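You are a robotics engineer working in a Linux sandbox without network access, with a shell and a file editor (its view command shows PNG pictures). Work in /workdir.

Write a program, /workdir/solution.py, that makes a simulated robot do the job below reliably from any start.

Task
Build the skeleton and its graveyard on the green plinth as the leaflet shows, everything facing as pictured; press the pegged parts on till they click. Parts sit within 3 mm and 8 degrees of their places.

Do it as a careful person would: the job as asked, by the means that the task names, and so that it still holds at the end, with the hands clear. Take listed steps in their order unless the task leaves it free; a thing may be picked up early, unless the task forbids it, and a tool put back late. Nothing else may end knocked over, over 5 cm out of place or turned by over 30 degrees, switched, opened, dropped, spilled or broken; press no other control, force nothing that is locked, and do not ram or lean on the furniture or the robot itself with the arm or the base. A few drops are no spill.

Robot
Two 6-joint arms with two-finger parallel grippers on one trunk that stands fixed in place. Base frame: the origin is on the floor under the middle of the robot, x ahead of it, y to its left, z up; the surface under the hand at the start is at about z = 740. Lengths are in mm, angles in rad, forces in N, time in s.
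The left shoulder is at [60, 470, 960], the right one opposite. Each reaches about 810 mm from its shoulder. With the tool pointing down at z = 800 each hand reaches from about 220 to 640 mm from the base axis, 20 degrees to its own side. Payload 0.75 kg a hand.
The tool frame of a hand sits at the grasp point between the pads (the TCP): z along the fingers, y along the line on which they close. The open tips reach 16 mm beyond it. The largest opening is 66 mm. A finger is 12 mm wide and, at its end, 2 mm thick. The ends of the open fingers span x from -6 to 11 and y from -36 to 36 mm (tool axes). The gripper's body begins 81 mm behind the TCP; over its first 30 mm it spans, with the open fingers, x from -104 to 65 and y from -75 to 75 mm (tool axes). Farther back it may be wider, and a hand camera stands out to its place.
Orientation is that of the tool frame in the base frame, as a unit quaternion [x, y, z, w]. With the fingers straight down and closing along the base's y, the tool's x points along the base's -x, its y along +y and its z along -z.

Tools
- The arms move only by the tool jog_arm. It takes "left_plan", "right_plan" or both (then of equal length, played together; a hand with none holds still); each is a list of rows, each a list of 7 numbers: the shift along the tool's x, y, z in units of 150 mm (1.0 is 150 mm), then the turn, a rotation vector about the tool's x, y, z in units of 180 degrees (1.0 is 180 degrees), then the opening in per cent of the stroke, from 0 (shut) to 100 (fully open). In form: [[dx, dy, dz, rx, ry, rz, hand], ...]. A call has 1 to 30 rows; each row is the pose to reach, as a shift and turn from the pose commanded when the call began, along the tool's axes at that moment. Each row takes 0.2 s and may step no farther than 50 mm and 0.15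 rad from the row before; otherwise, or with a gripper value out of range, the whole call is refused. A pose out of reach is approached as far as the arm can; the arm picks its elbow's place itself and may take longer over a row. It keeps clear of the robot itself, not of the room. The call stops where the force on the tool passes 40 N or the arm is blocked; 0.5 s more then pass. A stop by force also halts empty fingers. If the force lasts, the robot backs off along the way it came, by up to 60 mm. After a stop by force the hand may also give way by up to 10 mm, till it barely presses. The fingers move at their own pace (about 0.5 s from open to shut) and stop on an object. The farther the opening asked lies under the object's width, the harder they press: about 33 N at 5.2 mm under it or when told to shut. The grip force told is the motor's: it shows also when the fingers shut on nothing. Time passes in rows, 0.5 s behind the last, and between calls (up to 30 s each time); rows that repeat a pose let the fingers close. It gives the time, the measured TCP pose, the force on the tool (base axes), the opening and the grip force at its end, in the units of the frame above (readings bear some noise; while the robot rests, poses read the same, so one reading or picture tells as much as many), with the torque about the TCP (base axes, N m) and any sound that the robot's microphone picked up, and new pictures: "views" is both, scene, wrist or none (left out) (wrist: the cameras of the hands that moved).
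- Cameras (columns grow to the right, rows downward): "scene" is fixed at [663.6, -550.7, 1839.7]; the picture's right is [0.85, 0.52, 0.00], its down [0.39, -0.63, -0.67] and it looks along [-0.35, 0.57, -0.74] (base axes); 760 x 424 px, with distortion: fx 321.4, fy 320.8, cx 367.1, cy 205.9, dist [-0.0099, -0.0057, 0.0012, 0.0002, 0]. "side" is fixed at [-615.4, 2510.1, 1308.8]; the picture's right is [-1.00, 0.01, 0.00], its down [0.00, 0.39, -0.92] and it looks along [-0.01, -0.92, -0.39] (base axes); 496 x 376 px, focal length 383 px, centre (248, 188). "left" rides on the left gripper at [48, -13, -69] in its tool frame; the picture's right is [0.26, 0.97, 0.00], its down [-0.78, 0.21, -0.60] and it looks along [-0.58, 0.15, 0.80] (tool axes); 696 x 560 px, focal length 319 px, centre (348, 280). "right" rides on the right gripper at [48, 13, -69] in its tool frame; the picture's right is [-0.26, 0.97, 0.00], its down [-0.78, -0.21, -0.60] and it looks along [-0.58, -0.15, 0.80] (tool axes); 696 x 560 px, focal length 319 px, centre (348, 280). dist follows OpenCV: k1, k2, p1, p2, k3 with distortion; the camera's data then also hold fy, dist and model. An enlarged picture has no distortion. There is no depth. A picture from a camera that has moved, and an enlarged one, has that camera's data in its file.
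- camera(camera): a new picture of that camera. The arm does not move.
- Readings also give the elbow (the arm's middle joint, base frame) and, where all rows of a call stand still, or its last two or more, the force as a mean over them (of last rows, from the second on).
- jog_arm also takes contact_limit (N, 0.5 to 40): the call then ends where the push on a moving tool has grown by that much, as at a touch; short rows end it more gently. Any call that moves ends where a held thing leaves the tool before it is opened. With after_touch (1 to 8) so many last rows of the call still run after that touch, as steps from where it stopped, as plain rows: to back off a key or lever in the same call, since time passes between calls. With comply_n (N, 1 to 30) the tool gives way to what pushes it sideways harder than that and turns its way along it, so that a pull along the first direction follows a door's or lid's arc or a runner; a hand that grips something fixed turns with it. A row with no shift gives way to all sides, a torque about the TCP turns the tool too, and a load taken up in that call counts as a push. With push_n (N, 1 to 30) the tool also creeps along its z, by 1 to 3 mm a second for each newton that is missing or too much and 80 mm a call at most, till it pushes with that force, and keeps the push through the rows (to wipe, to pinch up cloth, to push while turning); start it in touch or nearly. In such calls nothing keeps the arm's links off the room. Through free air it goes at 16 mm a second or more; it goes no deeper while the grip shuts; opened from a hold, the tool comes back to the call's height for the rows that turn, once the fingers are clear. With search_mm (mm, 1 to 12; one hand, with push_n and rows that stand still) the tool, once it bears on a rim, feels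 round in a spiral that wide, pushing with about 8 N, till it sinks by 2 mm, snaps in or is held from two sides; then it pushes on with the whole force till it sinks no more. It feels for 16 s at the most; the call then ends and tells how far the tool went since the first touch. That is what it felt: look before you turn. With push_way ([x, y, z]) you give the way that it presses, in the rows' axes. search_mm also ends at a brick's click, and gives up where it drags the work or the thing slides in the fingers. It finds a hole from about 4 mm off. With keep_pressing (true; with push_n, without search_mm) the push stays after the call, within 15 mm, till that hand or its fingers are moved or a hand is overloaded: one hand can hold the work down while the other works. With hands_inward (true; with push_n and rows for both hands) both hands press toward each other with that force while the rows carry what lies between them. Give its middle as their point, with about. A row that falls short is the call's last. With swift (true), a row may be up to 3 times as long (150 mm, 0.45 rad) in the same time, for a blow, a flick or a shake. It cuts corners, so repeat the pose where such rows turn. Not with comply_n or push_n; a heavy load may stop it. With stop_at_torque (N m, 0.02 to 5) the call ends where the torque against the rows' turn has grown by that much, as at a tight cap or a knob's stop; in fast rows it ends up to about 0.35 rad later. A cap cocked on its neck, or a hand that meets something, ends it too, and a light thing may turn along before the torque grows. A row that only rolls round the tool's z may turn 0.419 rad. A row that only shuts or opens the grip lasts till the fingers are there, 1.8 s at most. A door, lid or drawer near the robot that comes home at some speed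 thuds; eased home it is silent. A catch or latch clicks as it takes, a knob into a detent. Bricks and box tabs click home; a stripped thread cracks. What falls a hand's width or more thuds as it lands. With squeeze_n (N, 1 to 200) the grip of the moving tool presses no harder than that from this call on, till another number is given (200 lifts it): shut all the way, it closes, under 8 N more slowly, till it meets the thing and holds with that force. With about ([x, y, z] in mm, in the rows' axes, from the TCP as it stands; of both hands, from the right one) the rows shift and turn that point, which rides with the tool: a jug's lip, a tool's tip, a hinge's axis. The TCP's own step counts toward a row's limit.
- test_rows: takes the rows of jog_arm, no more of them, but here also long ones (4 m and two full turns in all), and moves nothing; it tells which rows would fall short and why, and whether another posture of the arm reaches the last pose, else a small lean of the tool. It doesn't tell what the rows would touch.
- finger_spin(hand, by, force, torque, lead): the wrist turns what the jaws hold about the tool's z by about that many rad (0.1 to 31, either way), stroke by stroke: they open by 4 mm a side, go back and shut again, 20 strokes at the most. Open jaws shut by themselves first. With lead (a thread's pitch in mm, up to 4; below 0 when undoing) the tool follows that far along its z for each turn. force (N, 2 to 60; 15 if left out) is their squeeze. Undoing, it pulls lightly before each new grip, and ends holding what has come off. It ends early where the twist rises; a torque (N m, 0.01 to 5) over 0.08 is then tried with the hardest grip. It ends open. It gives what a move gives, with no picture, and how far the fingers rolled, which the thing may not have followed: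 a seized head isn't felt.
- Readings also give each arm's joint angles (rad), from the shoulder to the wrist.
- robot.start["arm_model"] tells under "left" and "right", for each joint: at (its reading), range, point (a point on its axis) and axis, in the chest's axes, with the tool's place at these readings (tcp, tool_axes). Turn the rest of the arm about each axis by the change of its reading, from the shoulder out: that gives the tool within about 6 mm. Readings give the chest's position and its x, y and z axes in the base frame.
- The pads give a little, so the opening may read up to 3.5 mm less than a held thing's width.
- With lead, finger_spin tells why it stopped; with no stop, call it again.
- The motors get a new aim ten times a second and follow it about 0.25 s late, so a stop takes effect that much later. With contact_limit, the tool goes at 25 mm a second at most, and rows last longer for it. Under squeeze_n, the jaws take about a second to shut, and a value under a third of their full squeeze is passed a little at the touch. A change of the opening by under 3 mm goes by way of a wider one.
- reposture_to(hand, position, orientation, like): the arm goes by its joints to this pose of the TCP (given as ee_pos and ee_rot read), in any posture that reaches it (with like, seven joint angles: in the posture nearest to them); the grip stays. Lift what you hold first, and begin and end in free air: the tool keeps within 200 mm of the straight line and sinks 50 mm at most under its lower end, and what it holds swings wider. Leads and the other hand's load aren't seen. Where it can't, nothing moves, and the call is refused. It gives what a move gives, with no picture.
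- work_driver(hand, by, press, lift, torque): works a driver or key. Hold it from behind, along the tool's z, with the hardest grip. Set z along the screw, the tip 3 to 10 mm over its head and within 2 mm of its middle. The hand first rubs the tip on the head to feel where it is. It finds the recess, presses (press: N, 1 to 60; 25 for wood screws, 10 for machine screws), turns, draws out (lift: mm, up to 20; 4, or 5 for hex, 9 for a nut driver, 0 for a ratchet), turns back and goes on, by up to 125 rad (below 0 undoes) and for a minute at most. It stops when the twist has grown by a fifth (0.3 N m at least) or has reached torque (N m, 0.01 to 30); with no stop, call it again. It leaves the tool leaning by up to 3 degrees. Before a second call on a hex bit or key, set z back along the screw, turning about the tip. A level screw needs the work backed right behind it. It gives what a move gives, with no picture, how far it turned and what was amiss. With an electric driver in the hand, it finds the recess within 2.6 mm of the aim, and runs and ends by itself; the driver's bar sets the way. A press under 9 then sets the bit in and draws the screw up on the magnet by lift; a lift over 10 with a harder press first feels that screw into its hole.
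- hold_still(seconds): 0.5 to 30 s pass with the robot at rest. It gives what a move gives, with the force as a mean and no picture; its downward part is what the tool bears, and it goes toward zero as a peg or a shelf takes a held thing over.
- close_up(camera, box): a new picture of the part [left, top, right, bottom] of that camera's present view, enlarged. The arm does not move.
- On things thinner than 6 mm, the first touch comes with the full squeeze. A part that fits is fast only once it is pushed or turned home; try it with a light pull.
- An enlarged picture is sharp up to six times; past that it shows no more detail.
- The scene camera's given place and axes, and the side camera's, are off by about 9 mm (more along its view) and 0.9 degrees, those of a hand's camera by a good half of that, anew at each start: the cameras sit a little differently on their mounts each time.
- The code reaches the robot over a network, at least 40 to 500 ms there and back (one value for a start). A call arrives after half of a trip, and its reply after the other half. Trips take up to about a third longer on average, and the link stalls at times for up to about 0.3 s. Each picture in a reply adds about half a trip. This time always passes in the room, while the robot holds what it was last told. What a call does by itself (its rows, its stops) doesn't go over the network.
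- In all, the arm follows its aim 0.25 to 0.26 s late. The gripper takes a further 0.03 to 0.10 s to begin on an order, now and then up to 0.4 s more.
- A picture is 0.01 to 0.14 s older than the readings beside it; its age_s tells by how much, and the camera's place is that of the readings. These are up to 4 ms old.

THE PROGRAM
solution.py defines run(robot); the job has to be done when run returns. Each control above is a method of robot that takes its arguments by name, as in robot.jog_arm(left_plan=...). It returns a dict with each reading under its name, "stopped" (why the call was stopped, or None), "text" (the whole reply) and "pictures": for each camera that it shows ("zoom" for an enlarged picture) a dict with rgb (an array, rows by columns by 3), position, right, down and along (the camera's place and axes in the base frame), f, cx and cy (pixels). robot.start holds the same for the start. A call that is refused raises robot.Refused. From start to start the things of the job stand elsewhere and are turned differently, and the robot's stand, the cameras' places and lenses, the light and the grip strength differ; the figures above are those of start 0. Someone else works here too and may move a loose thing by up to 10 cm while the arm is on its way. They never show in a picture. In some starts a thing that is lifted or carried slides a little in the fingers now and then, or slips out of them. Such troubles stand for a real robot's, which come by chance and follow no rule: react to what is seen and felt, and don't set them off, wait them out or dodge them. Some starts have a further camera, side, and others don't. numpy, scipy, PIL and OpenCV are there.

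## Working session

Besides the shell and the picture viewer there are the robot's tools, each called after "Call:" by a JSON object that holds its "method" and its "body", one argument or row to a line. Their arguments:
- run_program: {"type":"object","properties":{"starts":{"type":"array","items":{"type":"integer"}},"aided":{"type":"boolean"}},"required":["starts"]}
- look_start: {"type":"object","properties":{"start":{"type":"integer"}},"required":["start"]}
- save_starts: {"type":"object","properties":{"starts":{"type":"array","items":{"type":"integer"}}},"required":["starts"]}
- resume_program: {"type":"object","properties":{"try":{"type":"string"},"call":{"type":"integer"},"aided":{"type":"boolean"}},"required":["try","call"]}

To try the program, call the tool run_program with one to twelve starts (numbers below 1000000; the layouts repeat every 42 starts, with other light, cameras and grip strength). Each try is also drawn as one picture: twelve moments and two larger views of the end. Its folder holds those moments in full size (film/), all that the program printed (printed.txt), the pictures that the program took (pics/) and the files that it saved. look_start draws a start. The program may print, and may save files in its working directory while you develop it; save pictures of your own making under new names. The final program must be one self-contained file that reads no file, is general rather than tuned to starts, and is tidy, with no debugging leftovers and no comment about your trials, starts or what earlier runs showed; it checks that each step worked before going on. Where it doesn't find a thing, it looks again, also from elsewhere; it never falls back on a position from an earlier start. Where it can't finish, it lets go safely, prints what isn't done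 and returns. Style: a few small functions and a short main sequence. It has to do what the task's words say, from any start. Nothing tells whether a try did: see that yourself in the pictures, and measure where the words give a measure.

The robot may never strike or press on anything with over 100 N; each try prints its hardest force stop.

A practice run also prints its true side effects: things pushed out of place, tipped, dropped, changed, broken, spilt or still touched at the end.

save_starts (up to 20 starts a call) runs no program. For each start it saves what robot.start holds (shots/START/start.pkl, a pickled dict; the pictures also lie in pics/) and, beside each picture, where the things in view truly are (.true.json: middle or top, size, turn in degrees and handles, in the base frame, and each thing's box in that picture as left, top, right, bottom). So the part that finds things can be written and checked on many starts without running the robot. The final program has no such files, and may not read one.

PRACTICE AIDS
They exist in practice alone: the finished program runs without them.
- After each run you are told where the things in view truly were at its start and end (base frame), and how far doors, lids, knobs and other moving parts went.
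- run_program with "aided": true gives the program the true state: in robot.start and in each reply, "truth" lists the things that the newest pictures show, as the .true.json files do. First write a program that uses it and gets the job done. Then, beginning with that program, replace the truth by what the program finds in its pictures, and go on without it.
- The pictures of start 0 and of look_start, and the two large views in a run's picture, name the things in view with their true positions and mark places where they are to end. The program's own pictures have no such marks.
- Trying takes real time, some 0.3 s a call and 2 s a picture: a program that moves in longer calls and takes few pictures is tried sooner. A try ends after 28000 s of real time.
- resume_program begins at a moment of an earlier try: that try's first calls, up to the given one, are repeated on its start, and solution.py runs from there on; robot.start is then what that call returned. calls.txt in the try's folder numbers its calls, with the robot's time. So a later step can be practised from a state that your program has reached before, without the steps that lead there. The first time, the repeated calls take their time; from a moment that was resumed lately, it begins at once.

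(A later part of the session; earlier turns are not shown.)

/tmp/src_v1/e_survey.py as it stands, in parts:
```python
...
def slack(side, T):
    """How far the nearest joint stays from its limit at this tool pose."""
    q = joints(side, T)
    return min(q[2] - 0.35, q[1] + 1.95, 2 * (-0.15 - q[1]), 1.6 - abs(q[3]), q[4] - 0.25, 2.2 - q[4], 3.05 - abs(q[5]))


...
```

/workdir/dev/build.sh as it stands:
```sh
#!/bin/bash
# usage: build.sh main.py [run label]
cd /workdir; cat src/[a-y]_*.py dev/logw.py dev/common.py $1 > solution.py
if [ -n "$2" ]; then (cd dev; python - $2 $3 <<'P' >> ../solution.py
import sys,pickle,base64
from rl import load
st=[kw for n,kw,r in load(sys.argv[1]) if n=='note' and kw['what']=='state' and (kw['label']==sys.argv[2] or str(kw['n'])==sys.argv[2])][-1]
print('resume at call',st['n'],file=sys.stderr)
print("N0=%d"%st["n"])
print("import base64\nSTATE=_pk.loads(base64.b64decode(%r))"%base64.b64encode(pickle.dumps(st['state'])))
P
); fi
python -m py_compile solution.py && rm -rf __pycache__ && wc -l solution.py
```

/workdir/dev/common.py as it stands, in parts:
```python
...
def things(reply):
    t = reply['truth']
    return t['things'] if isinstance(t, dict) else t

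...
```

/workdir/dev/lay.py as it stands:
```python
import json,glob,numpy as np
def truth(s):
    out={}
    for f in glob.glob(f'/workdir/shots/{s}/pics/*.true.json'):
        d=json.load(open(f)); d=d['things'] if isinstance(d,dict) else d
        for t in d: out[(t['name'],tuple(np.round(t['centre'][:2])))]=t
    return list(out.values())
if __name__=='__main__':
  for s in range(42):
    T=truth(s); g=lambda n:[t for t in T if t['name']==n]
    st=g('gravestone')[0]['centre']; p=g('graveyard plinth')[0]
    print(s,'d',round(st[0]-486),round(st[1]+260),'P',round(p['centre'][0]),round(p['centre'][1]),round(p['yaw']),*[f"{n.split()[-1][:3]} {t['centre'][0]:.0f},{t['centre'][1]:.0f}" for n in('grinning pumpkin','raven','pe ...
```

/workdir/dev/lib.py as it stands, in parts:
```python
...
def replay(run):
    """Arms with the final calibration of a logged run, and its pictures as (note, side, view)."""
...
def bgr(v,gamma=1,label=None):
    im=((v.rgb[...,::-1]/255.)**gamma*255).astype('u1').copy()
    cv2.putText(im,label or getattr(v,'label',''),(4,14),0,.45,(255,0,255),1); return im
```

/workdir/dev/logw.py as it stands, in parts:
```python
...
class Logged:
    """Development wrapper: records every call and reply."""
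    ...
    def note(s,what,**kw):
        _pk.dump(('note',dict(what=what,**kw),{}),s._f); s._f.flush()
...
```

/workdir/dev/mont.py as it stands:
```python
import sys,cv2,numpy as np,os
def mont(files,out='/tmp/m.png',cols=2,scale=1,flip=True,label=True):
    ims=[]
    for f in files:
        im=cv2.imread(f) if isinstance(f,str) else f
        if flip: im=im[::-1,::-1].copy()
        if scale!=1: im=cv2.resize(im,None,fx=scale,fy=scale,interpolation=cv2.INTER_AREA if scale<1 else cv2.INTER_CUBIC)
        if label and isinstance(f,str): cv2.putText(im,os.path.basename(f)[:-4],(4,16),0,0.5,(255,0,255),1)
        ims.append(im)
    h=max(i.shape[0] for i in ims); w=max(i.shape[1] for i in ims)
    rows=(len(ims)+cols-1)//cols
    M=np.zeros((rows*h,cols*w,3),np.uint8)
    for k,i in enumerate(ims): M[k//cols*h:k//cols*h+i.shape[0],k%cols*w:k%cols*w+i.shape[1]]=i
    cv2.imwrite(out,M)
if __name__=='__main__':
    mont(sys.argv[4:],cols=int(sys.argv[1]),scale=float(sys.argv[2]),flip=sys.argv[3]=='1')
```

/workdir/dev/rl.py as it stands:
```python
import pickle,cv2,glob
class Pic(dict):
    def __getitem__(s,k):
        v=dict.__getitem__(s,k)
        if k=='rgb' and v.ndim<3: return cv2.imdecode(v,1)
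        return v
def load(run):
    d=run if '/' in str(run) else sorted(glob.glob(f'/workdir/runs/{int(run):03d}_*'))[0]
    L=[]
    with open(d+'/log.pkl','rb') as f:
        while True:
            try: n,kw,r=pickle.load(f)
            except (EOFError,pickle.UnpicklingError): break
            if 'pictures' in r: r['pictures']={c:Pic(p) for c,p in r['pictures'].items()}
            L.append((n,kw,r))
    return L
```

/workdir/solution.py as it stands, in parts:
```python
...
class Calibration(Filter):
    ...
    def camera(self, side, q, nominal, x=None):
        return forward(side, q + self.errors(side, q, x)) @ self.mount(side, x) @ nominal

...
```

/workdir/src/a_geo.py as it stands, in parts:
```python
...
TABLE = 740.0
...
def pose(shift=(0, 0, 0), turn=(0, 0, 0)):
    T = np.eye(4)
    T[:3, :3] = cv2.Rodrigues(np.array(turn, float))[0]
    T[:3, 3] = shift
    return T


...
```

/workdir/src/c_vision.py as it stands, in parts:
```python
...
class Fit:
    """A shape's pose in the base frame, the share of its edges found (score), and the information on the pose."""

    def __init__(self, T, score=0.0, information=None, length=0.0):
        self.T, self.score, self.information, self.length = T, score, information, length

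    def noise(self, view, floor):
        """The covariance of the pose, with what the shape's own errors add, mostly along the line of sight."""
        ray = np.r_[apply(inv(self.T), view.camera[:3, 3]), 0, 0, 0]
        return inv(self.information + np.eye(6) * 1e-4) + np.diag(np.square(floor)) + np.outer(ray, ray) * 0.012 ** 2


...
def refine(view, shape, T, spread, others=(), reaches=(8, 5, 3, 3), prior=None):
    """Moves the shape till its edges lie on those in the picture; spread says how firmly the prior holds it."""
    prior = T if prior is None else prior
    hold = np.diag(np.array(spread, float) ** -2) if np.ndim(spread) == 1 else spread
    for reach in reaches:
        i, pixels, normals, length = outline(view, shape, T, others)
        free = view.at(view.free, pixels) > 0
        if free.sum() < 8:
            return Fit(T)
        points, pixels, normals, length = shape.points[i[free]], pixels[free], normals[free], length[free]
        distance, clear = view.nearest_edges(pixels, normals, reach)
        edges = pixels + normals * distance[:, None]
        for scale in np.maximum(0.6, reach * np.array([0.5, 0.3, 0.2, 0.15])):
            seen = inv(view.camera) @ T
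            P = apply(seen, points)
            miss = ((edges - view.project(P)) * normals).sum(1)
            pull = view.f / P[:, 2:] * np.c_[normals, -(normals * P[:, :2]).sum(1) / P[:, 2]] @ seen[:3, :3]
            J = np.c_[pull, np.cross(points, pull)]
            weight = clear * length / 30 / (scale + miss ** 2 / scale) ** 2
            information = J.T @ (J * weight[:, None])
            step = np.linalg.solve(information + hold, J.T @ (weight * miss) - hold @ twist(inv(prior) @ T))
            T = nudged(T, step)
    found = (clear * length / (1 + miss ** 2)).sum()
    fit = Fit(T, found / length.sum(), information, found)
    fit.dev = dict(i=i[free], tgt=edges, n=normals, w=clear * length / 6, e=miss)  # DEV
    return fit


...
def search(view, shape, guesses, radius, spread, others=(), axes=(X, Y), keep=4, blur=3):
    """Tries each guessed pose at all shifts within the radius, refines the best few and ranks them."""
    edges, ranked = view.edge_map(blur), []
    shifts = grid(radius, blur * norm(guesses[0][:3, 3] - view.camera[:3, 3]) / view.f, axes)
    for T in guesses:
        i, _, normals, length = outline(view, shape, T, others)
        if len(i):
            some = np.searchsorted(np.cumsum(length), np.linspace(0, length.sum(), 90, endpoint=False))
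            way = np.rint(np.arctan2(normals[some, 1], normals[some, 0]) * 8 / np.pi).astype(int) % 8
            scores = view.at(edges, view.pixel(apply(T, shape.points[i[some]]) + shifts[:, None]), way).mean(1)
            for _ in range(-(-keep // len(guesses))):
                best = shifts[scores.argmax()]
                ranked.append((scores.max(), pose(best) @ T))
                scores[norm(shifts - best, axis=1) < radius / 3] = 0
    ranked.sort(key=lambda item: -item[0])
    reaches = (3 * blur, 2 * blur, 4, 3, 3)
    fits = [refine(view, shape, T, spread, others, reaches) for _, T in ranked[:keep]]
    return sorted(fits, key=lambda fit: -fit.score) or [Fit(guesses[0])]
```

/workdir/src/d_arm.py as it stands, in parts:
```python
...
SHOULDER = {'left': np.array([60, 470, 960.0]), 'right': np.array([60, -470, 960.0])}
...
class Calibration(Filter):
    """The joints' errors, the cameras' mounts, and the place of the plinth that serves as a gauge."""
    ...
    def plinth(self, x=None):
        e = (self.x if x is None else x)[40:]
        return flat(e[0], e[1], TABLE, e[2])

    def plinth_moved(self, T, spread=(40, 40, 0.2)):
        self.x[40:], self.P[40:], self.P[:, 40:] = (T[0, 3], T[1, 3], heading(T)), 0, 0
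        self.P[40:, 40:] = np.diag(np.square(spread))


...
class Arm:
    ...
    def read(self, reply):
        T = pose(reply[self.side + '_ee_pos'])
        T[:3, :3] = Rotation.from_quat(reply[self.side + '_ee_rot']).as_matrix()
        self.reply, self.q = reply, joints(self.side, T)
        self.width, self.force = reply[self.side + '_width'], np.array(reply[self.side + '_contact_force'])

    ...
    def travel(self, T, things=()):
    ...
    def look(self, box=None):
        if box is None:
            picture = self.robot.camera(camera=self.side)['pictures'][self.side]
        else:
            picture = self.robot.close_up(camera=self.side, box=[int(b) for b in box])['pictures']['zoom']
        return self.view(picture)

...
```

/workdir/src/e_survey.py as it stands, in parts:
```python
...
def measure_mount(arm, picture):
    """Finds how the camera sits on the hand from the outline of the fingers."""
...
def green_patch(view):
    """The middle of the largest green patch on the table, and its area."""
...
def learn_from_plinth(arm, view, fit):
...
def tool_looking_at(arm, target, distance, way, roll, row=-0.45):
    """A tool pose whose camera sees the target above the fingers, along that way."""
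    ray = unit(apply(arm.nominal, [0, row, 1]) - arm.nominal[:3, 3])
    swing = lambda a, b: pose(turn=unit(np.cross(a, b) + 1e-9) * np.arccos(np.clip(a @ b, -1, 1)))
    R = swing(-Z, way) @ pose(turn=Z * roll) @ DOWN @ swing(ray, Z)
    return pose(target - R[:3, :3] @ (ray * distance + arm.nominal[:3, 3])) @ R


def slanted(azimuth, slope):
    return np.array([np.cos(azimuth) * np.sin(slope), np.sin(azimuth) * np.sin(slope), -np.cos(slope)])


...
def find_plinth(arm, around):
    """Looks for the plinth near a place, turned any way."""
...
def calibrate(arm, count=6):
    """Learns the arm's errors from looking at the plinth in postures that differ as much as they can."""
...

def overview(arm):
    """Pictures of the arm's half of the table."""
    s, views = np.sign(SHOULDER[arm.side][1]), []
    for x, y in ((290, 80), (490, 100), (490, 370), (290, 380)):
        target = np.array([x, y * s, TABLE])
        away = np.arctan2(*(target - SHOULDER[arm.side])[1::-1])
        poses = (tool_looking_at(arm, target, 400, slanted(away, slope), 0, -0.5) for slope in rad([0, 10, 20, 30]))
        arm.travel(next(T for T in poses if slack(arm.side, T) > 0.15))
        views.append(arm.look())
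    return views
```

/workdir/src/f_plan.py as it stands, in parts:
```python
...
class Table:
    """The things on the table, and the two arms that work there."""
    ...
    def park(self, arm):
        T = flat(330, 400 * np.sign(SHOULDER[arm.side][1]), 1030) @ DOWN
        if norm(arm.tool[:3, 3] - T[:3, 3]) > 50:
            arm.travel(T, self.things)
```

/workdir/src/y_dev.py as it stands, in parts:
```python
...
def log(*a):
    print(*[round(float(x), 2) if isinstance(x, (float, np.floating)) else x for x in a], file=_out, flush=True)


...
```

```bash
cd /workdir/dev; grep -l "survey" ../runs/*/solution.py | tr '\n' ' '; cat > t22.py <<'E'
from lib import *
Lg,cal,arms,V=replay(sys.argv[1])
ims=[]
for v in V[:8]:
    im=bgr(v,1,' ')[::-1,::-1].copy(); cv2.putText(im,str(np.round(v.camera[:3,3])),(5,20),0,.7,(255,0,255),2); ims.append(cv2.resize(im,None,fx=.55,fy=.55,interpolation=cv2.INTER_AREA))
mont(ims,cols=4,flip=False)
E
rm -f /tmp/m.png; python t22.py 18; python lay.py | head -50 | cut -c1-200
```

```text
../runs/011_start0/solution.py ../runs/011_start30/solution.py ../runs/011_start5/solution.py ../runs/012_start0/solution.py ../runs/013_start0/solution.py ../runs/014_start0/solution.py ../runs/015_start0/solution.py ../runs/016_start0/solution.py ../runs/017_start0/solution.py ../runs/018_start0/solution.py ../runs/019_start0/solution.py ../runs/019_start42/solution.py ../runs/020_start0/solution.py ../runs/021_start0/solution.py ../runs/022_start0/solution.py ../runs/022_start42/solution.py ../runs/023_start0/solution.py ../runs/024_start0/solution.py ../runs/025_start0/solution.py ../runs/026_start42/solution.py ../runs/027_start0/solution.py ../runs/028_start0/solution.py ../runs/029_start0/solution.py 0 d 0 0 P 421 -101 -135 pum 220,-148 rav 233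,-206 pel 472,232 bac 335,226 rib 212,63 sku 354,86
1 d 0 100 P 381 11 -88 pum 254,-100 rav 341,145 pel 499,23 bac 535,311 rib 351,309 sku 313,220
2 d 0 -50 P 427 -137 -17 pum 241,-274 rav 259,-83 pel 379,163 bac 329,102 rib 257,68 sku 251,-195
3 d 0 50 P 407 -29 -94 pum 533,-120 rav 291,-95 pel 261,50 bac 266,161 rib 360,181 sku 533,40
4 d 50 50 P 487 -53 -76 pum 599,-352 rav 351,-11 pel 328,-77 bac 475,255 rib 390,265 sku 422,119
5 d 50 150 P 518 32 1 pum 584,-135 rav 347,16 pel 356,173 bac 509,381 rib 395,333 sku 579,157
6 d 50 -50 P 451 -143 -90 pum 295,-235 rav 589,-453 pel 347,-152 bac 553,-107 rib 295,158 sku 432,39
7 d 50 0 P 518 -120 10 pum 266,-348 rav 542,7 pel 280,215 bac 600,68 rib 322,121 sku 367,-62
8 d 0 -50 P 401 -143 -90 pum 325,-415 rav 282,-234 bac 356,74 rib 272,6 sku 511,-54 hat 536,-500
9 d 0 0 P 443 -93 -25 pum 592,-378 rav 551,-272 pel 374,163 bac 539,96 rib 273,-7 sku 371,69
10 d 50 50 P 506 -23 -95 pum 289,-299 rav 423,-171 pel 396,185 bac 349,-23 rib 468,271 sku 381,75
11 d 0 0 P 442 -68 -27 pum 289,-355 pel 285,-54 bac 466,219 rib 289,203 sku 351,101 hat 529,-399
12 d 100 50 P 512 -76 175 pum 352,-282 rav 300,-133 pel 448,172 bac 616,313 rib 454,259 sku 417,-221
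13 d 0 0 P 394 -99 85 pum 546,-393 rav 213,-282 pel 244,187 bac 404,243 rib 336,100 sku 521,-44
14 d 50 0 P 457 -106 -104 pum 314,-201 rav 294,-393 pel 342,116 bac 344,168 rib 274,214 sku 405,52
15 d 0 0 P 397 -74 -92 pum 256,-49 rav 534,-73 pel 258,-121 bac 608,198 rib 272,101 sku 365,192
16 d 50 0 P 495 -104 -95 pum 340,-209 rav 359,-130 pel 286,-23 bac 541,26 rib 252,71 sku 430,94
17 d 0 0 P 404 -114 89 pum 547,-400 pel 233,121 bac 447,234 rib 270,192 sku 377,68 hat 274,-169
18 d 50 0 P 532 -88 -99 pum 344,-204 rav 286,-151 pel 374,-58 bac 590,176 rib 346,207 sku 362,113
19 d 0 0 P 405 -118 -81 pum 301,-413 rav 198,-145 pel 366,31 bac 409,201 rib 267,94 sku 539,-105
20 d 0 50 P 394 -19 -88 pum 526,-367 rav 501,-145 pel 283,47 bac 371,224 rib 228,258 sku 514,16
21 d 50 0 P 472 -108 -88 pum 281,-269 rav 308,-119 pel 307,136 bac 591,-2 rib 280,229 sku 322,28 hat 351,-169
22 d 0 0 P 376 -114 103 pum 253,-238 rav 243,-98 pel 374,57 bac 491,-87 rib 273,75 sku 386,160
23 d 0 0 P 409 -81 -85 pum 550,-344 rav 248,-333 pel 280,113 bac 270,181 rib 375,103 sku 528,-125
24 d 0 -100 P 310 -193 -1 pum 546,-511 rav 271,-34 pel 246,76 bac 366,143 rib 535,157 sku 347,42
25 d 0 -100 P 380 -175 -82 pum 301,-363 rav 237,-246 pel 377,80 bac 286,169 rib 248,34 sku 375,-24
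26 d 0 0 P 413 -110 -86 pum 355,-391 rav 280,-70 pel 271,104 bac 207,146 rib 271,251 sku 532,265
27 d 0 0 P 414 -112 172 pum 250,-320 rav 337,-385 pel 378,41 bac 330,176 rib 252,31 sku 516,239
28 d 50 -100 P 475 -214 -85 pum 310,-317 rav 306,-234 pel 405,-3 bac 240,45 rib 315,-21 sku 357,-144
29 d 0 0 P 400 -126 179 pum 280,-351 rav 334,2 pel 535,36 bac 294,197 rib 366,115 sku 398,4
30 d 0 -50 P 269 -83 96 pum 517,-463 rav 266,-368 pel 513,-182 bac 402,48 rib 325,121 sku 420,162
31 d 0 -100 P 427 -159 178 pum 277,-382 rav 262,-283 pel 537,-44 bac 389,9 rib 339,113 sku 312,-31
32 d 50 -50 P 496 -141 -22 pum 294,-432 rav 312,-283 pel 312,-106 bac 484,165 rib 307,96 sku 426,104
33 d 0 -50 P 436 -131 -144 pum 586,-417 bac 536,58 rib 327,165 sku 266,-23 hat 251,-249
34 d 0 50 P 456 -33 123 pum 282,-284 rav 300,-199 bac 551,165 rib 329,191 sku 287,102 hat 308,-16
35 d 50 150 P 339 -110 -85 pum 463,-11 rav 375,-266 pel 442,224 bac 408,379 rib 585,423 sku 590,142
36 d 50 -50 P 481 -149 1 pum 558,-471 rav 338,-6 pel 533,177 bac 492,-40 rib 307,151 sku 396,8
37 d 0 -100 P 428 -169 -81 pum 555,-423 rav 261,-400 pel 394,77 bac 285,-224 rib 327,39 sku 273,-87
38 d 50 0 P 513 -155 0 pum 369,-396 rav 352,-123 pel 464,-7 bac 366,238 rib 495,221 sku 289,96
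39 d 0 0 P 411 -73 166 pum 257,-355 rav 530,-239 pel 316,195 bac 461,232 rib 241,215 sku 336,109
40 d 0 -100 P 394 -214 -91 pum 269,-301 rav 399,-57 pel 502,-177 bac 342,108 rib 317,-72 sku 315,36
41 d 50 -50 P 443 -116 95 pum 267,-258 rav 550,-204 pel 267,-63 bac 446,41 rib 413,106 sku 269,202Traceback (most recent call last):
  File "/workdir/dev/t22.py", line 2, in <module>
    Lg,cal,arms,V=replay(sys.argv[1])
                  ~~~~~~^^^^^^^^^^^^^
  File "/workdir/dev/lib.py", line 21, in replay
    Lg=load(run); cal=Calibration(); arms={s:Arm(Dummy(Lg[0][2]),s,cal) for s in('left','right')}
                                             ~~~^^^^^^^^^^^^^^^^^^^^^^^
  File "/workdir/src/d_arm.py", line 148, in __init__
    self.nominal = inv(forward(side, self.q)) @ camera_pose(robot.start['pictures'][side])
                                                            ~~~~~~~~~~~~~~~~~~~~~~~^^^^^^
KeyError: 'left'
```

View /tmp/m.png

```text
The path /tmp/m.png does not exist. Please provide a valid path.
```

```bash
cd /workdir/dev; sed -i 's/V=replay(sys.argv\[1\])/V=replay(sys.argv[1])/' t22.py; rm -f /tmp/m.png; python t22.py /workdir/runs/011_start30 && cp /tmp/m.png /tmp/a.png && python t22.py /workdir/runs/011_start5 && python -c "
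from mont import mont
mont(['/tmp/a.png','/tmp/m.png'],cols=1,flip=False,label=False)"; python -c "
from rl import load
L=load('/workdir/runs/011_start30'); print(L[0][2].keys()); print(L[0][2]['chest position'] if 'chest position' in L[0][2] else '')"
```

```text
dict_keys(['stopped', 'text', 'clock', 'left_ee_pos', 'left_ee_rot', 'left_contact_force', 'left_wrist_torque', 'left_width', 'left_grip_force', 'left_joint angles', 'left_elbow', 'right_ee_pos', 'right_ee_rot', 'right_contact_force', 'right_wrist_torque', 'right_width', 'right_grip_force', 'right_joint angles', 'right_elbow', 'chest position', 'chest axes', 'truth', 'pictures', 'arm_model'])
[-0.1, -0.0, 960.0]
```

View /tmp/m.png

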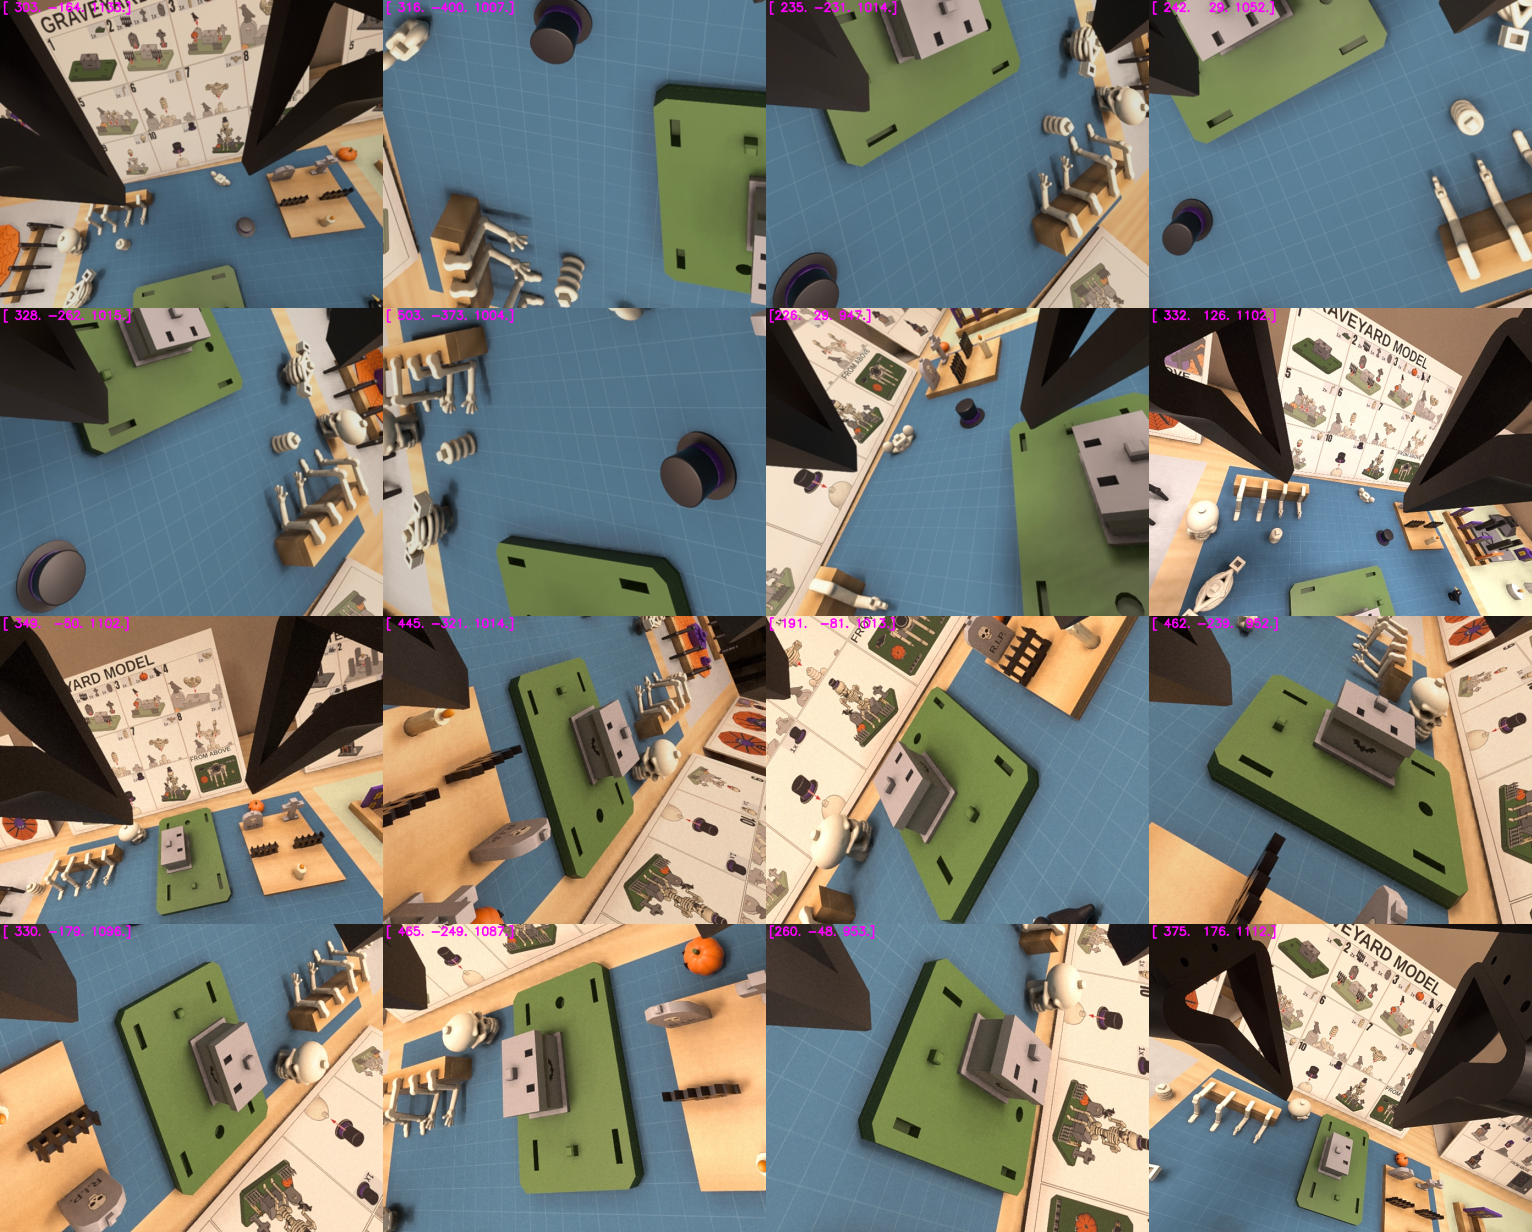

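```bash
cd /workdir; python - <<'E'
p='/workdir/src/c_vision.py'; s=open(p).read()
s=s.replace('''    """A shape's pose in the base frame, the share of its edges found (score), and the information on the pose."""

    def __init__(self, T, score=0.0, information=None, length=0.0):
        self.T, self.score, self.information, self.length = T, score, information, length
''','''    """A shape's pose in the base frame, the length of its edges in view (mm), and the share of them found (score)."""

    def __init__(self, T, score=0.0, length=0.0, information=None):
        self.T, self.score, self.length, self.information = T, score, length, information
        self.evidence = length * (score - 0.3) if length else -np.inf
''')
s=s.replace('''    found = (clear * length / (1 + miss ** 2)).sum()
    fit = Fit(T, found / length.sum(), information, found)
''','''    fit = Fit(T, np.average(clear / (1 + miss ** 2), weights=length), length @ P[:, 2] / view.f, information)
''')
s=s.replace('''                ranked.append((scores.max(), pose(best) @ T))''','''                ranked.append(((scores.max() - 0.2) * length.sum(), pose(best) @ T))''')
s=s.replace("key=lambda fit: -fit.score) or","key=lambda fit: -fit.evidence) or")
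open(p,'w').write(s)
p='/workdir/src/e_survey.py'; s=open(p).read()
s=s[:s.index('def overview')]+'''def lookouts(arm):
    """Tool poses from which the arm's camera sees its half of the table."""
    side, poses = np.sign(SHOULDER[arm.side][1]), []
    for x, y in ((250, 370), (250, 100), (470, 100), (470, 370)):
        target = np.array([x, y * side, TABLE])
        away = np.arctan2(*(target - SHOULDER[arm.side])[1::-1])
        tries = (tool_looking_at(arm, target, 400, slanted(away, slope), 0, -0.5) for slope in rad([0, 10, 20, 30]))
        poses.append(next(T for T in tries if slack(arm.side, T) > 0.15))
    return poses
'''
open(p,'w').write(s)
E
cat > dev/m9.py <<'E'
def run(robot):
    robot = Logged(robot); t0 = _time.time()
    cal = Calibration()
    L, R = (Arm(robot, side, cal) for side in ('left', 'right'))
    table = Table((L, R))
    for arm in (L, R):
        log(measure_mount(arm, robot.start['pictures'][arm.side]))
    table.park(L)
    views = []
    for T in lookouts(R)[1:3]:
        R.travel(T); views.append(R.look())
    area, around = max((green_patch(v) for v in views), key=lambda i: i[0])
    view, fit = find_plinth(R, around)
    cal.plinth_moved(fit.T)
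    log(learn_from_plinth(R, view, fit), cal.surprise)
    calibrate(R)
    table.park(R)
    view, fit = find_plinth(L, cal.plinth()[:2, 3])
    log(learn_from_plinth(L, view, fit), cal.surprise)
    calibrate(L)
    robot.note('cal', x=cal.x, P=cal.P)
    known = {}
    for arm in (L, R):
        for T in lookouts(arm):
            arm.travel(T); robot.note('wide'); view = arm.look()
        table.park(arm)
    print(time_used := round(_time.time() - t0), _time.strftime('%H:%M:%S'), np.round(cal.plinth()[:2, 3] - things(robot.start)[0]['centre'][:2]))
E
sed -i 's/^SHAPES\[.plinth.\] = PLINTH$//' src/f_plan.py; dev/build.sh dev/m9.py
```

```text
1318 solution.py
```

Call:
{"method": "run_program", "body": {
  "starts": [5,12,24,35,7,26],
  "aided": true
}}

```text
start 5: the program ran to its end; ended at 181 s after 95 calls; force stops 0; side effects: none; picture: runs/030_start5/film.png
truly, at the start (base frame, mm): graveyard plinth middle [518.0, 32.0, 771.0], turned 1.0 degrees; gravestone middle [536.0, -110.0, 776.0], turned -90.0 degrees; grave cross middle [536.0, -186.0, 779.0], turned -90.0 degrees; picket fence middle [481.0, -110.0, 766.0], turned -90.0 degrees; picket fence middle [481.0, -186.0, 766.0], turned -90.0 degrees; toy candle middle [438.0, -148.0, 770.0], turned -90.0 degrees; leg bone middle [514.0, 319.0, 767.0], turned 180.0 degrees; arm bone middle [515.0, 243.0, 768.0], turned 180.0 degrees; leg bone middle [514.0, 281.0, 767.0], turned 180.0 degrees; arm bone middle [515.0, 205.0, 768.0], turned 180.0 degrees; grinning pumpkin middle [584.0, -135.0, 755.0], turned 175.0 degrees; raven middle [347.0, 16.0, 757.0], turned -103.0 degrees; pelvis middle [356.0, 173.0, 753.0], turned 115.0 degrees; backbone middle [509.0, 381.0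, 758.0], turned -164.0 degrees; ribcage middle [395.0, 333.0, 765.0], turned 97.0 degrees; grinning skull middle [579.0, 157.0, 773.0], turned 22.0 degrees
truly, at the end (base frame, mm): graveyard plinth middle [518.0, 32.0, 771.0], turned 1.0 degrees; gravestone middle [536.0, -110.0, 776.0], turned -90.0 degrees; grave cross middle [536.0, -186.0, 779.0], turned -90.0 degrees; picket fence middle [481.0, -110.0, 766.0], turned -90.0 degrees; picket fence middle [481.0, -186.0, 766.0], turned -90.0 degrees; toy candle middle [438.0, -148.0, 770.0], turned -90.0 degrees; leg bone middle [514.0, 319.0, 767.0], turned 180.0 degrees; arm bone middle [515.0, 243.0, 768.0], turned 180.0 degrees; leg bone middle [514.0, 281.0, 767.0], turned 180.0 degrees; arm bone middle [515.0, 205.0, 768.0], turned 180.0 degrees; grinning pumpkin middle [584.0, -135.0, 755.0], turned 175.0 degrees; pelvis middle [356.0, 173.0, 753.0], turned 115.0 degrees; backbone middle [509.0, 381.0, 758.0], turned -164.0 degrees; ribcage middle [395.0, 333.0, 765.0], turned 97.0 degrees; grinning skull middle [579.0, 157.0, 773.0], turned 22.0 degrees; top hat middle [298.0, -5.0, 753.0], turned 82.0 degrees
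140 21:21:35 [ 3. -0.]

start 12: the program ran to its end; ended at 183 s after 96 calls; force stops 0; side effects: none; picture: runs/030_start12/film.png
truly, at the start (base frame, mm): graveyard plinth middle [512.0, -76.0, 771.0], turned 175.0 degrees; gravestone middle [586.0, -210.0, 776.0], turned -90.0 degrees; grave cross middle [586.0, -286.0, 779.0], turned -90.0 degrees; picket fence middle [531.0, -210.0, 766.0], turned -90.0 degrees; picket fence middle [531.0, -286.0, 766.0], turned -90.0 degrees; toy candle middle [488.0, -248.0, 770.0], turned -90.0 degrees; leg bone middle [564.0, 219.0, 767.0], turned 180.0 degrees; arm bone middle [565.0, 143.0, 768.0], turned 180.0 degrees; leg bone middle [564.0, 181.0, 767.0], turned 180.0 degrees; arm bone middle [565.0, 105.0, 768.0], turned 180.0 degrees; grinning pumpkin middle [352.0, -282.0, 755.0], turned -179.0 degrees; raven middle [300.0, -133.0, 757.0], turned -161.0 degrees; pelvis middle [448.0, 172.0, 753.0], turned -33.0 degrees; backbone middle [616.0, 313.0, 758.0], turned 114.0 degrees; ribcage middle [454.0, 259.0, 765.0], turned 77.0 degrees; grinning skull middle [417.0, -221.0, 773.0], turned -123.0 degrees
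truly, at the end (base frame, mm): graveyard plinth middle [512.0, -76.0, 771.0], turned 175.0 degrees; gravestone middle [586.0, -210.0, 776.0], turned -90.0 degrees; grave cross middle [586.0, -286.0, 779.0], turned -90.0 degrees; picket fence middle [531.0, -210.0, 766.0], turned -90.0 degrees; picket fence middle [531.0, -286.0, 766.0], turned -90.0 degrees; toy candle middle [488.0, -248.0, 770.0], turned -90.0 degrees; leg bone middle [564.0, 219.0, 767.0], turned 180.0 degrees; arm bone middle [565.0, 143.0, 768.0], turned 180.0 degrees; leg bone middle [564.0, 181.0, 767.0], turned 180.0 degrees; arm bone middle [565.0, 105.0, 768.0], turned 180.0 degrees; grinning pumpkin middle [352.0, -282.0, 755.0], turned -179.0 degrees; raven middle [300.0, -133.0, 757.0], turned -161.0 degrees; pelvis middle [448.0, 172.0, 753.0], turned -33.0 degrees; backbone middle [616.0, 313.0, 758.0], turned 114.0 degrees; ribcage middle [454.0, 259.0, 765.0], turned 77.0 degrees; grinning skull middle [417.0, -221.0, 773.0], turned -123.0 degrees
137 21:21:53 [5. 1.]

start 24: the program ran to its end; ended at 165 s after 92 calls; force stops 0; side effects: none; picture: runs/030_start24/film.png
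truly, at the start (base frame, mm): graveyard plinth middle [310.0, -193.0, 771.0], turned -1.0 degrees; gravestone middle [486.0, -360.0, 776.0], turned -90.0 degrees; grave cross middle [486.0, -436.0, 779.0], turned -90.0 degrees; picket fence middle [431.0, -360.0, 766.0], turned -90.0 degrees; picket fence middle [431.0, -436.0, 766.0], turned -90.0 degrees; toy candle middle [388.0, -398.0, 770.0], turned -90.0 degrees; leg bone middle [464.0, 69.0, 767.0], turned 180.0 degrees; arm bone middle [465.0, -7.0, 768.0], turned 180.0 degrees; leg bone middle [464.0, 31.0, 767.0], turned 180.0 degrees; arm bone middle [465.0, -45.0, 768.0], turned 180.0 degrees; grinning pumpkin middle [546.0, -511.0, 755.0], turned 90.0 degrees; raven middle [271.0, -34.0, 757.0], turned 73.0 degrees; pelvis middle [246.0, 76.0, 753.0], turned -67.0 degrees; backbone middle [366.0, 143.0, 758.0], turned -18.0 degrees; ribcage middle [535.0, 157.0, 765.0], turned 121.0 degrees; grinning skull middle [347.0, 42.0, 773.0], turned 72.0 degrees
truly, at the end (base frame, mm): graveyard plinth middle [310.0, -193.0, 771.0], turned -1.0 degrees; gravestone middle [486.0, -360.0, 776.0], turned -90.0 degrees; grave cross middle [486.0, -436.0, 779.0], turned -90.0 degrees; picket fence middle [431.0, -360.0, 766.0], turned -90.0 degrees; picket fence middle [431.0, -436.0, 766.0], turned -90.0 degrees; toy candle middle [388.0, -398.0, 770.0], turned -90.0 degrees; leg bone middle [464.0, 69.0, 767.0], turned 180.0 degrees; arm bone middle [465.0, -7.0, 768.0], turned 180.0 degrees; leg bone middle [464.0, 31.0, 767.0], turned 180.0 degrees; arm bone middle [465.0, -45.0, 768.0], turned 180.0 degrees; grinning pumpkin middle [546.0, -511.0, 755.0], turned 90.0 degrees; raven middle [271.0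, -34.0, 757.0], turned 73.0 degrees; backbone middle [366.0, 143.0, 758.0], turned -18.0 degrees; ribcage middle [535.0, 157.0, 765.0], turned 121.0 degrees; grinning skull middle [347.0, 42.0, 773.0], turned 72.0 degrees; top hat middle [214.0, -355.0, 753.0], turned 63.0 degrees
127 21:21:21 [2. 2.]

start 35: the program ran to its end; ended at 194 s after 95 calls; force stops 0; side effects: none; picture: runs/030_start35/film.png
truly, at the start (base frame, mm): graveyard plinth middle [339.0, -110.0, 771.0], turned -85.0 degrees; gravestone middle [536.0, -110.0, 776.0], turned -90.0 degrees; grave cross middle [536.0, -186.0, 779.0], turned -90.0 degrees; picket fence middle [481.0, -110.0, 766.0], turned -90.0 degrees; picket fence middle [481.0, -186.0, 766.0], turned -90.0 degrees; toy candle middle [438.0, -148.0, 770.0], turned -90.0 degrees; leg bone middle [514.0, 319.0, 767.0], turned 180.0 degrees; arm bone middle [515.0, 243.0, 768.0], turned 180.0 degrees; leg bone middle [514.0, 281.0, 767.0], turned 180.0 degrees; arm bone middle [515.0, 205.0, 768.0], turned 180.0 degrees; grinning pumpkin middle [463.0, -11.0, 755.0], turned -129.0 degrees; raven middle [375.0, -266.0, 757.0], turned -180.0 degrees; pelvis middle [442.0, 224.0, 753.0], turned 57.0 degrees; backbone middle [408.0, 379.0, 758.0], turned 42.0 degrees; ribcage middle [585.0, 423.0, 765.0], turned -84.0 degrees; grinning skull middle [590.0, 142.0, 773.0], turned 4.0 degrees
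truly, at the end (base frame, mm): graveyard plinth middle [339.0, -110.0, 771.0], turned -85.0 degrees; gravestone middle [536.0, -110.0, 776.0], turned -90.0 degrees; grave cross middle [536.0, -186.0, 779.0], turned -90.0 degrees; picket fence middle [481.0, -110.0, 766.0], turned -90.0 degrees; picket fence middle [481.0, -186.0, 766.0], turned -90.0 degrees; toy candle middle [438.0, -148.0, 770.0], turned -90.0 degrees; leg bone middle [514.0, 319.0, 767.0], turned 180.0 degrees; arm bone middle [515.0, 243.0, 768.0], turned 180.0 degrees; leg bone middle [514.0, 281.0, 767.0], turned 180.0 degrees; arm bone middle [515.0, 205.0, 768.0], turned 180.0 degrees; grinning pumpkin middle [463.0, -11.0, 755.0], turned -129.0 degrees; raven middle [375.0, -266.0, 757.0], turned -180.0 degrees; pelvis middle [442.0, 224.0, 753.0], turned 57.0 degrees; backbone middle [408.0, 379.0, 758.0], turned 42.0 degrees; ribcage middle [585.0, 423.0, 765.0], turned -84.0 degrees; grinning skull middle [590.0, 142.0, 773.0], turned 4.0 degrees
142 21:21:58 [ 2. -2.]

start 7: the program ran to its end; ended at 202 s after 92 calls; force stops 0; side effects: none; picture: runs/030_start7/film.png
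truly, at the start (base frame, mm): graveyard plinth middle [518.0, -120.0, 771.0], turned 10.0 degrees; gravestone middle [536.0, -260.0, 776.0], turned -90.0 degrees; grave cross middle [536.0, -336.0, 779.0], turned -90.0 degrees; picket fence middle [481.0, -260.0, 766.0], turned -90.0 degrees; picket fence middle [481.0, -336.0, 766.0], turned -90.0 degrees; toy candle middle [438.0, -298.0, 770.0], turned -90.0 degrees; leg bone middle [514.0, 169.0, 767.0], turned 180.0 degrees; arm bone middle [515.0, 93.0, 768.0], turned 180.0 degrees; leg bone middle [514.0, 131.0, 767.0], turned 180.0 degrees; arm bone middle [515.0, 55.0, 768.0], turned 180.0 degrees; grinning pumpkin middle [266.0, -348.0, 755.0], turned 83.0 degrees; raven middle [542.0, 7.0, 757.0], turned 74.0 degrees; pelvis middle [280.0, 215.0, 753.0], turned 76.0 degrees; backbone middle [600.0, 68.0, 758.0], turned -179.0 degrees; ribcage middle [322.0, 121.0, 765.0], turned -168.0 degrees; grinning skull middle [367.0, -62.0, 773.0], turned -147.0 degrees
truly, at the end (base frame, mm): graveyard plinth middle [518.0, -120.0, 771.0], turned 10.0 degrees; gravestone middle [536.0, -260.0, 776.0], turned -90.0 degrees; grave cross middle [536.0, -336.0, 779.0], turned -90.0 degrees; picket fence middle [481.0, -260.0, 766.0], turned -90.0 degrees; picket fence middle [481.0, -336.0, 766.0], turned -90.0 degrees; toy candle middle [438.0, -298.0, 770.0], turned -90.0 degrees; leg bone middle [514.0, 169.0, 767.0], turned 180.0 degrees; arm bone middle [515.0, 93.0, 768.0], turned 180.0 degrees; leg bone middle [514.0, 131.0, 767.0], turned 180.0 degrees; arm bone middle [515.0, 55.0, 768.0], turned 180.0 degrees; grinning pumpkin middle [266.0, -348.0, 755.0], turned 83.0 degrees; pelvis middle [280.0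, 215.0, 753.0], turned 76.0 degrees; backbone middle [600.0, 68.0, 758.0], turned -179.0 degrees; ribcage middle [322.0, 121.0, 765.0], turned -168.0 degrees; grinning skull middle [367.0, -62.0, 773.0], turned -147.0 degrees; top hat middle [619.0, -361.0, 753.0], turned -84.0 degrees
145 21:21:40 [2. 0.]

start 26: the program ran to its end; ended at 147 s after 89 calls; force stops 0; side effects: none; picture: runs/030_start26/film.png
truly, at the start (base frame, mm): graveyard plinth middle [413.0, -110.0, 771.0], turned -86.0 degrees; gravestone middle [486.0, -260.0, 776.0], turned -90.0 degrees; grave cross middle [486.0, -336.0, 779.0], turned -90.0 degrees; picket fence middle [431.0, -260.0, 766.0], turned -90.0 degrees; picket fence middle [431.0, -336.0, 766.0], turned -90.0 degrees; toy candle middle [388.0, -298.0, 770.0], turned -90.0 degrees; leg bone middle [464.0, 169.0, 767.0], turned 180.0 degrees; arm bone middle [465.0, 93.0, 768.0], turned 180.0 degrees; leg bone middle [464.0, 131.0, 767.0], turned 180.0 degrees; arm bone middle [465.0, 55.0, 768.0], turned 180.0 degrees; grinning pumpkin middle [355.0, -391.0, 755.0], turned -109.0 degrees; raven middle [280.0, -70.0, 757.0], turned 20.0 degrees; pelvis middle [271.0, 104.0, 753.0], turned 165.0 degrees; backbone middle [207.0, 146.0, 758.0], turned -151.0 degrees; ribcage middle [271.0, 251.0, 765.0], turned 179.0 degrees; grinning skull middle [532.0, 265.0, 773.0], turned -107.0 degrees
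truly, at the end (base frame, mm): graveyard plinth middle [413.0, -110.0, 771.0], turned -86.0 degrees; gravestone middle [486.0, -260.0, 776.0], turned -90.0 degrees; grave cross middle [486.0, -336.0, 779.0], turned -90.0 degrees; picket fence middle [431.0, -260.0, 766.0], turned -90.0 degrees; picket fence middle [431.0, -336.0, 766.0], turned -90.0 degrees; toy candle middle [388.0, -298.0, 770.0], turned -90.0 degrees; leg bone middle [464.0, 169.0, 767.0], turned 180.0 degrees; arm bone middle [465.0, 93.0, 768.0], turned 180.0 degrees; leg bone middle [464.0, 131.0, 767.0], turned 180.0 degrees; arm bone middle [465.0, 55.0, 768.0], turned 180.0 degrees; grinning pumpkin middle [355.0, -391.0, 755.0], turned -109.0 degrees; raven middle [280.0, -70.0, 757.0], turned 20.0 degrees; pelvis middle [271.0, 104.0, 753.0], turned 165.0 degrees; backbone middle [207.0, 146.0, 758.0], turned -151.0 degrees; ribcage middle [271.0, 251.0, 765.0], turned 179.0 degrees; grinning skull middle [532.0, 265.0, 773.0], turned -107.0 degrees
103 21:20:55 [-10.   3.]
```

```bash
cd /workdir/dev; for s in 26 35; do grep -E "mount|plinth|calibrate" ../runs/030_start$s/out.txt | cut -c1-110; done; grep -hE "mount" ../runs/030_*/out.txt | cut -c1-30 | tr '\n' ';'; cat > t22.py <<'E'
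from lib import *
ims=[]
for s in sys.argv[1:]:
  Lg,cal,arms,V=replay(f'/workdir/runs/030_start{s}')
  V=[v for v in V if v.note and v.note['what']=='wide']
  for v in V:
    im=bgr(v,1,' ')[::-1,::-1].copy(); cv2.putText(im,str(np.round(v.camera[:3,3])),(5,20),0,.7,(255,0,255),2); ims.append(cv2.resize(im,None,fx=.55,fy=.55,interpolation=cv2.INTER_AREA))
mont(ims,cols=4,flip=False)
E
rm -f /tmp/m.png; python t22.py 35 7
```

```text
mount left 0.94 [-1.7 -0.2  0.3  0.   0.   0. ]
mount right 0.91 [-0.3 -3.9  6.7 -0.  -0.   0. ]
plinth right (425.3132629394531, -98.81910705566406) 0.83 [425.4 -99.  740.4   0.   -0.   -1.5]
calibrate right 0.81 True 1.58 [-1.5  6.1  7.7] [ 0.1  1.  -0.3] reached [-0.7 -0.6 -3.1]
calibrate right 0.77 True 4.4 [-1.6  3.   2.1] [-0.1 -0.1 -0.2] reached [-1.4 -2.8  0.2]
calibrate right 0.76 True 15.67 [ 4.4  3.7 -2.2] [ 0.4 -0.7 -0.4] reached [ 2.6  1.9 -1.1]
calibrate right 0.83 True 12.76 [ 1.2  0.  -0.5] [ 0.3 -0.4 -0.3] reached [-0.2  0.8 -1.3]
calibrate right 0.87 True 4.78 [-0.4  0.5  0.7] [ 0.  -0.2 -0.1] reached [3.4 0.4 0.5]
calibrate right 0.87 True 5.66 [ 0.8  0.2 -0.6] [ 0.2 -0.3 -0.1] reached [ 1.2 -1.6  0.7]
plinth left (424.681396484375, -134.23867797851562) 0.78 [ 421.3 -128.9  750.6   -0.    -0.1   -1.5]
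calibrate left 0.83 True 0.81 [-0.   4.6  3.5] [ 0.2 -0.4  0.7] reached [-2.9 -0.2  0.1]
calibrate left 0.83 True 2.55 [ 0.8 -0.9  1.3] [-0.5 -0.   0.4] reached [1.9 2.  1.5]
calibrate left 0.75 True 16.16 [1.2 1.2 8.2] [ 0.3 -0.8 -0.1] reached [ 0.1 -2.6  6.7]
calibrate left 0.86 True 35.07 [-4.9 -0.7 -7. ] [-0.1  0.8  0.3] reached [-2.   0.4 -1.4]
calibrate left 0.84 True 17.88 [-0.   2.1  2. ] [-0.1  0.2 -0.1] reached [-2.6 -0.3  4.4]
calibrate left 0.87 True 14.83 [-1.6  3.4 -0.5] [0.3 0.3 0.4] reached [ 1.4 -0.1 -1.5]
mount left 0.95 [ 4.7  0.8 -0.3  0.  -0.   0. ]
mount right 0.97 [-8.9  3.4 10.  -0.   0.   0. ]
plinth right (334.27496337890625, -106.24501037597656) 0.86 [ 335.5 -107.6  745.4    0.     0.    -1.5]
calibrate right 0.8 True 0.64 [-1.6  1.7  2. ] [ 0.6  0.1 -0.5] reached [ 0.6 -0.8 -2.8]
calibrate right 0.88 True 0.99 [ 1.1 -1.1 -1.8] [-0.2 -0.3 -0.3] reached [-0.9 -1.1 -2. ]
calibrate right 0.92 True 1.23 [-0.4  0.3 -0.9] [ 0.   0.2 -0.1] reached [-1.6 -0.2  1.4]
calibrate right 0.83 True 1.21 [-1.5 -1.1  0.7] [-0.1  0.1  0.1] reached [ 1.5  0.6 -1.4]
calibrate right 0.91 True 1.95 [-1.4 -0.4 -0.4] [-0.1  0.1  0.1] reached [-1.4  1.4 -1.4]
calibrate right 0.8 True 0.76 [ 0.6 -0.1 -0.2] [ 0.  -0.2  0. ] reached [ 2.6 -2.   3.7]
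plinth left (345.77099609375, -94.7310791015625) 0.83 [347.5 -99.4 733.6   0.    0.   -1.5]
calibrate left 0.8 True 1.38 [ 0.3 -1.2  0.3] [0.  0.1 0.3] reached [-0.1  0.7 -1.9]
calibrate left 0.82 True 5.36 [3.1 2.5 5.3] [-0.3 -0.2  0.4] reached [ 6.4 -1.2  5. ]
calibrate left 0.8 True 5.7 [1.1 1.6 0.8] [0.3 0.1 0. ] reached [-0.7  0.6 -1. ]
calibrate left 0.87 True 6.88 [-1.8 -1.5 -1.8] [-0.5  0.4 -0.1] reached [ 1.3 -0.9  2.1]
calibrate left 0.88 True 8.22 [-1.5  1.1 -1.3] [-0.  0.  0.] reached [-5.1  1.4  5.1]
calibrate left 0.83 True 4.69 [ 0.9 -1.9  0.4] [-0.2 -0.1 -0.1] reached [-0.2 -1.3  1.6]
mount left 0.93 [-4.6 -4.7  5.;mount right 0.87 [-7.6  0.1  3;mount left 0.97 [-1.8 -1.   0.;mount right 0.95 [-5.7 -1.   5;mount left 0.94 [-1.7 -0.2  0.;mount right 0.91 [-0.3 -3.9  6;mount left 0.95 [ 4.7  0.8 -0.;mount right 0.97 [-8.9  3.4 10;mount left 0.9 [-6.   1.1 14.7;mount right 0.95 [ 2.3  0.8  2;mount left 0.9 [-0.7 -3.  -9.6;mount right 0.94 [-1.7  0.9  6;
```

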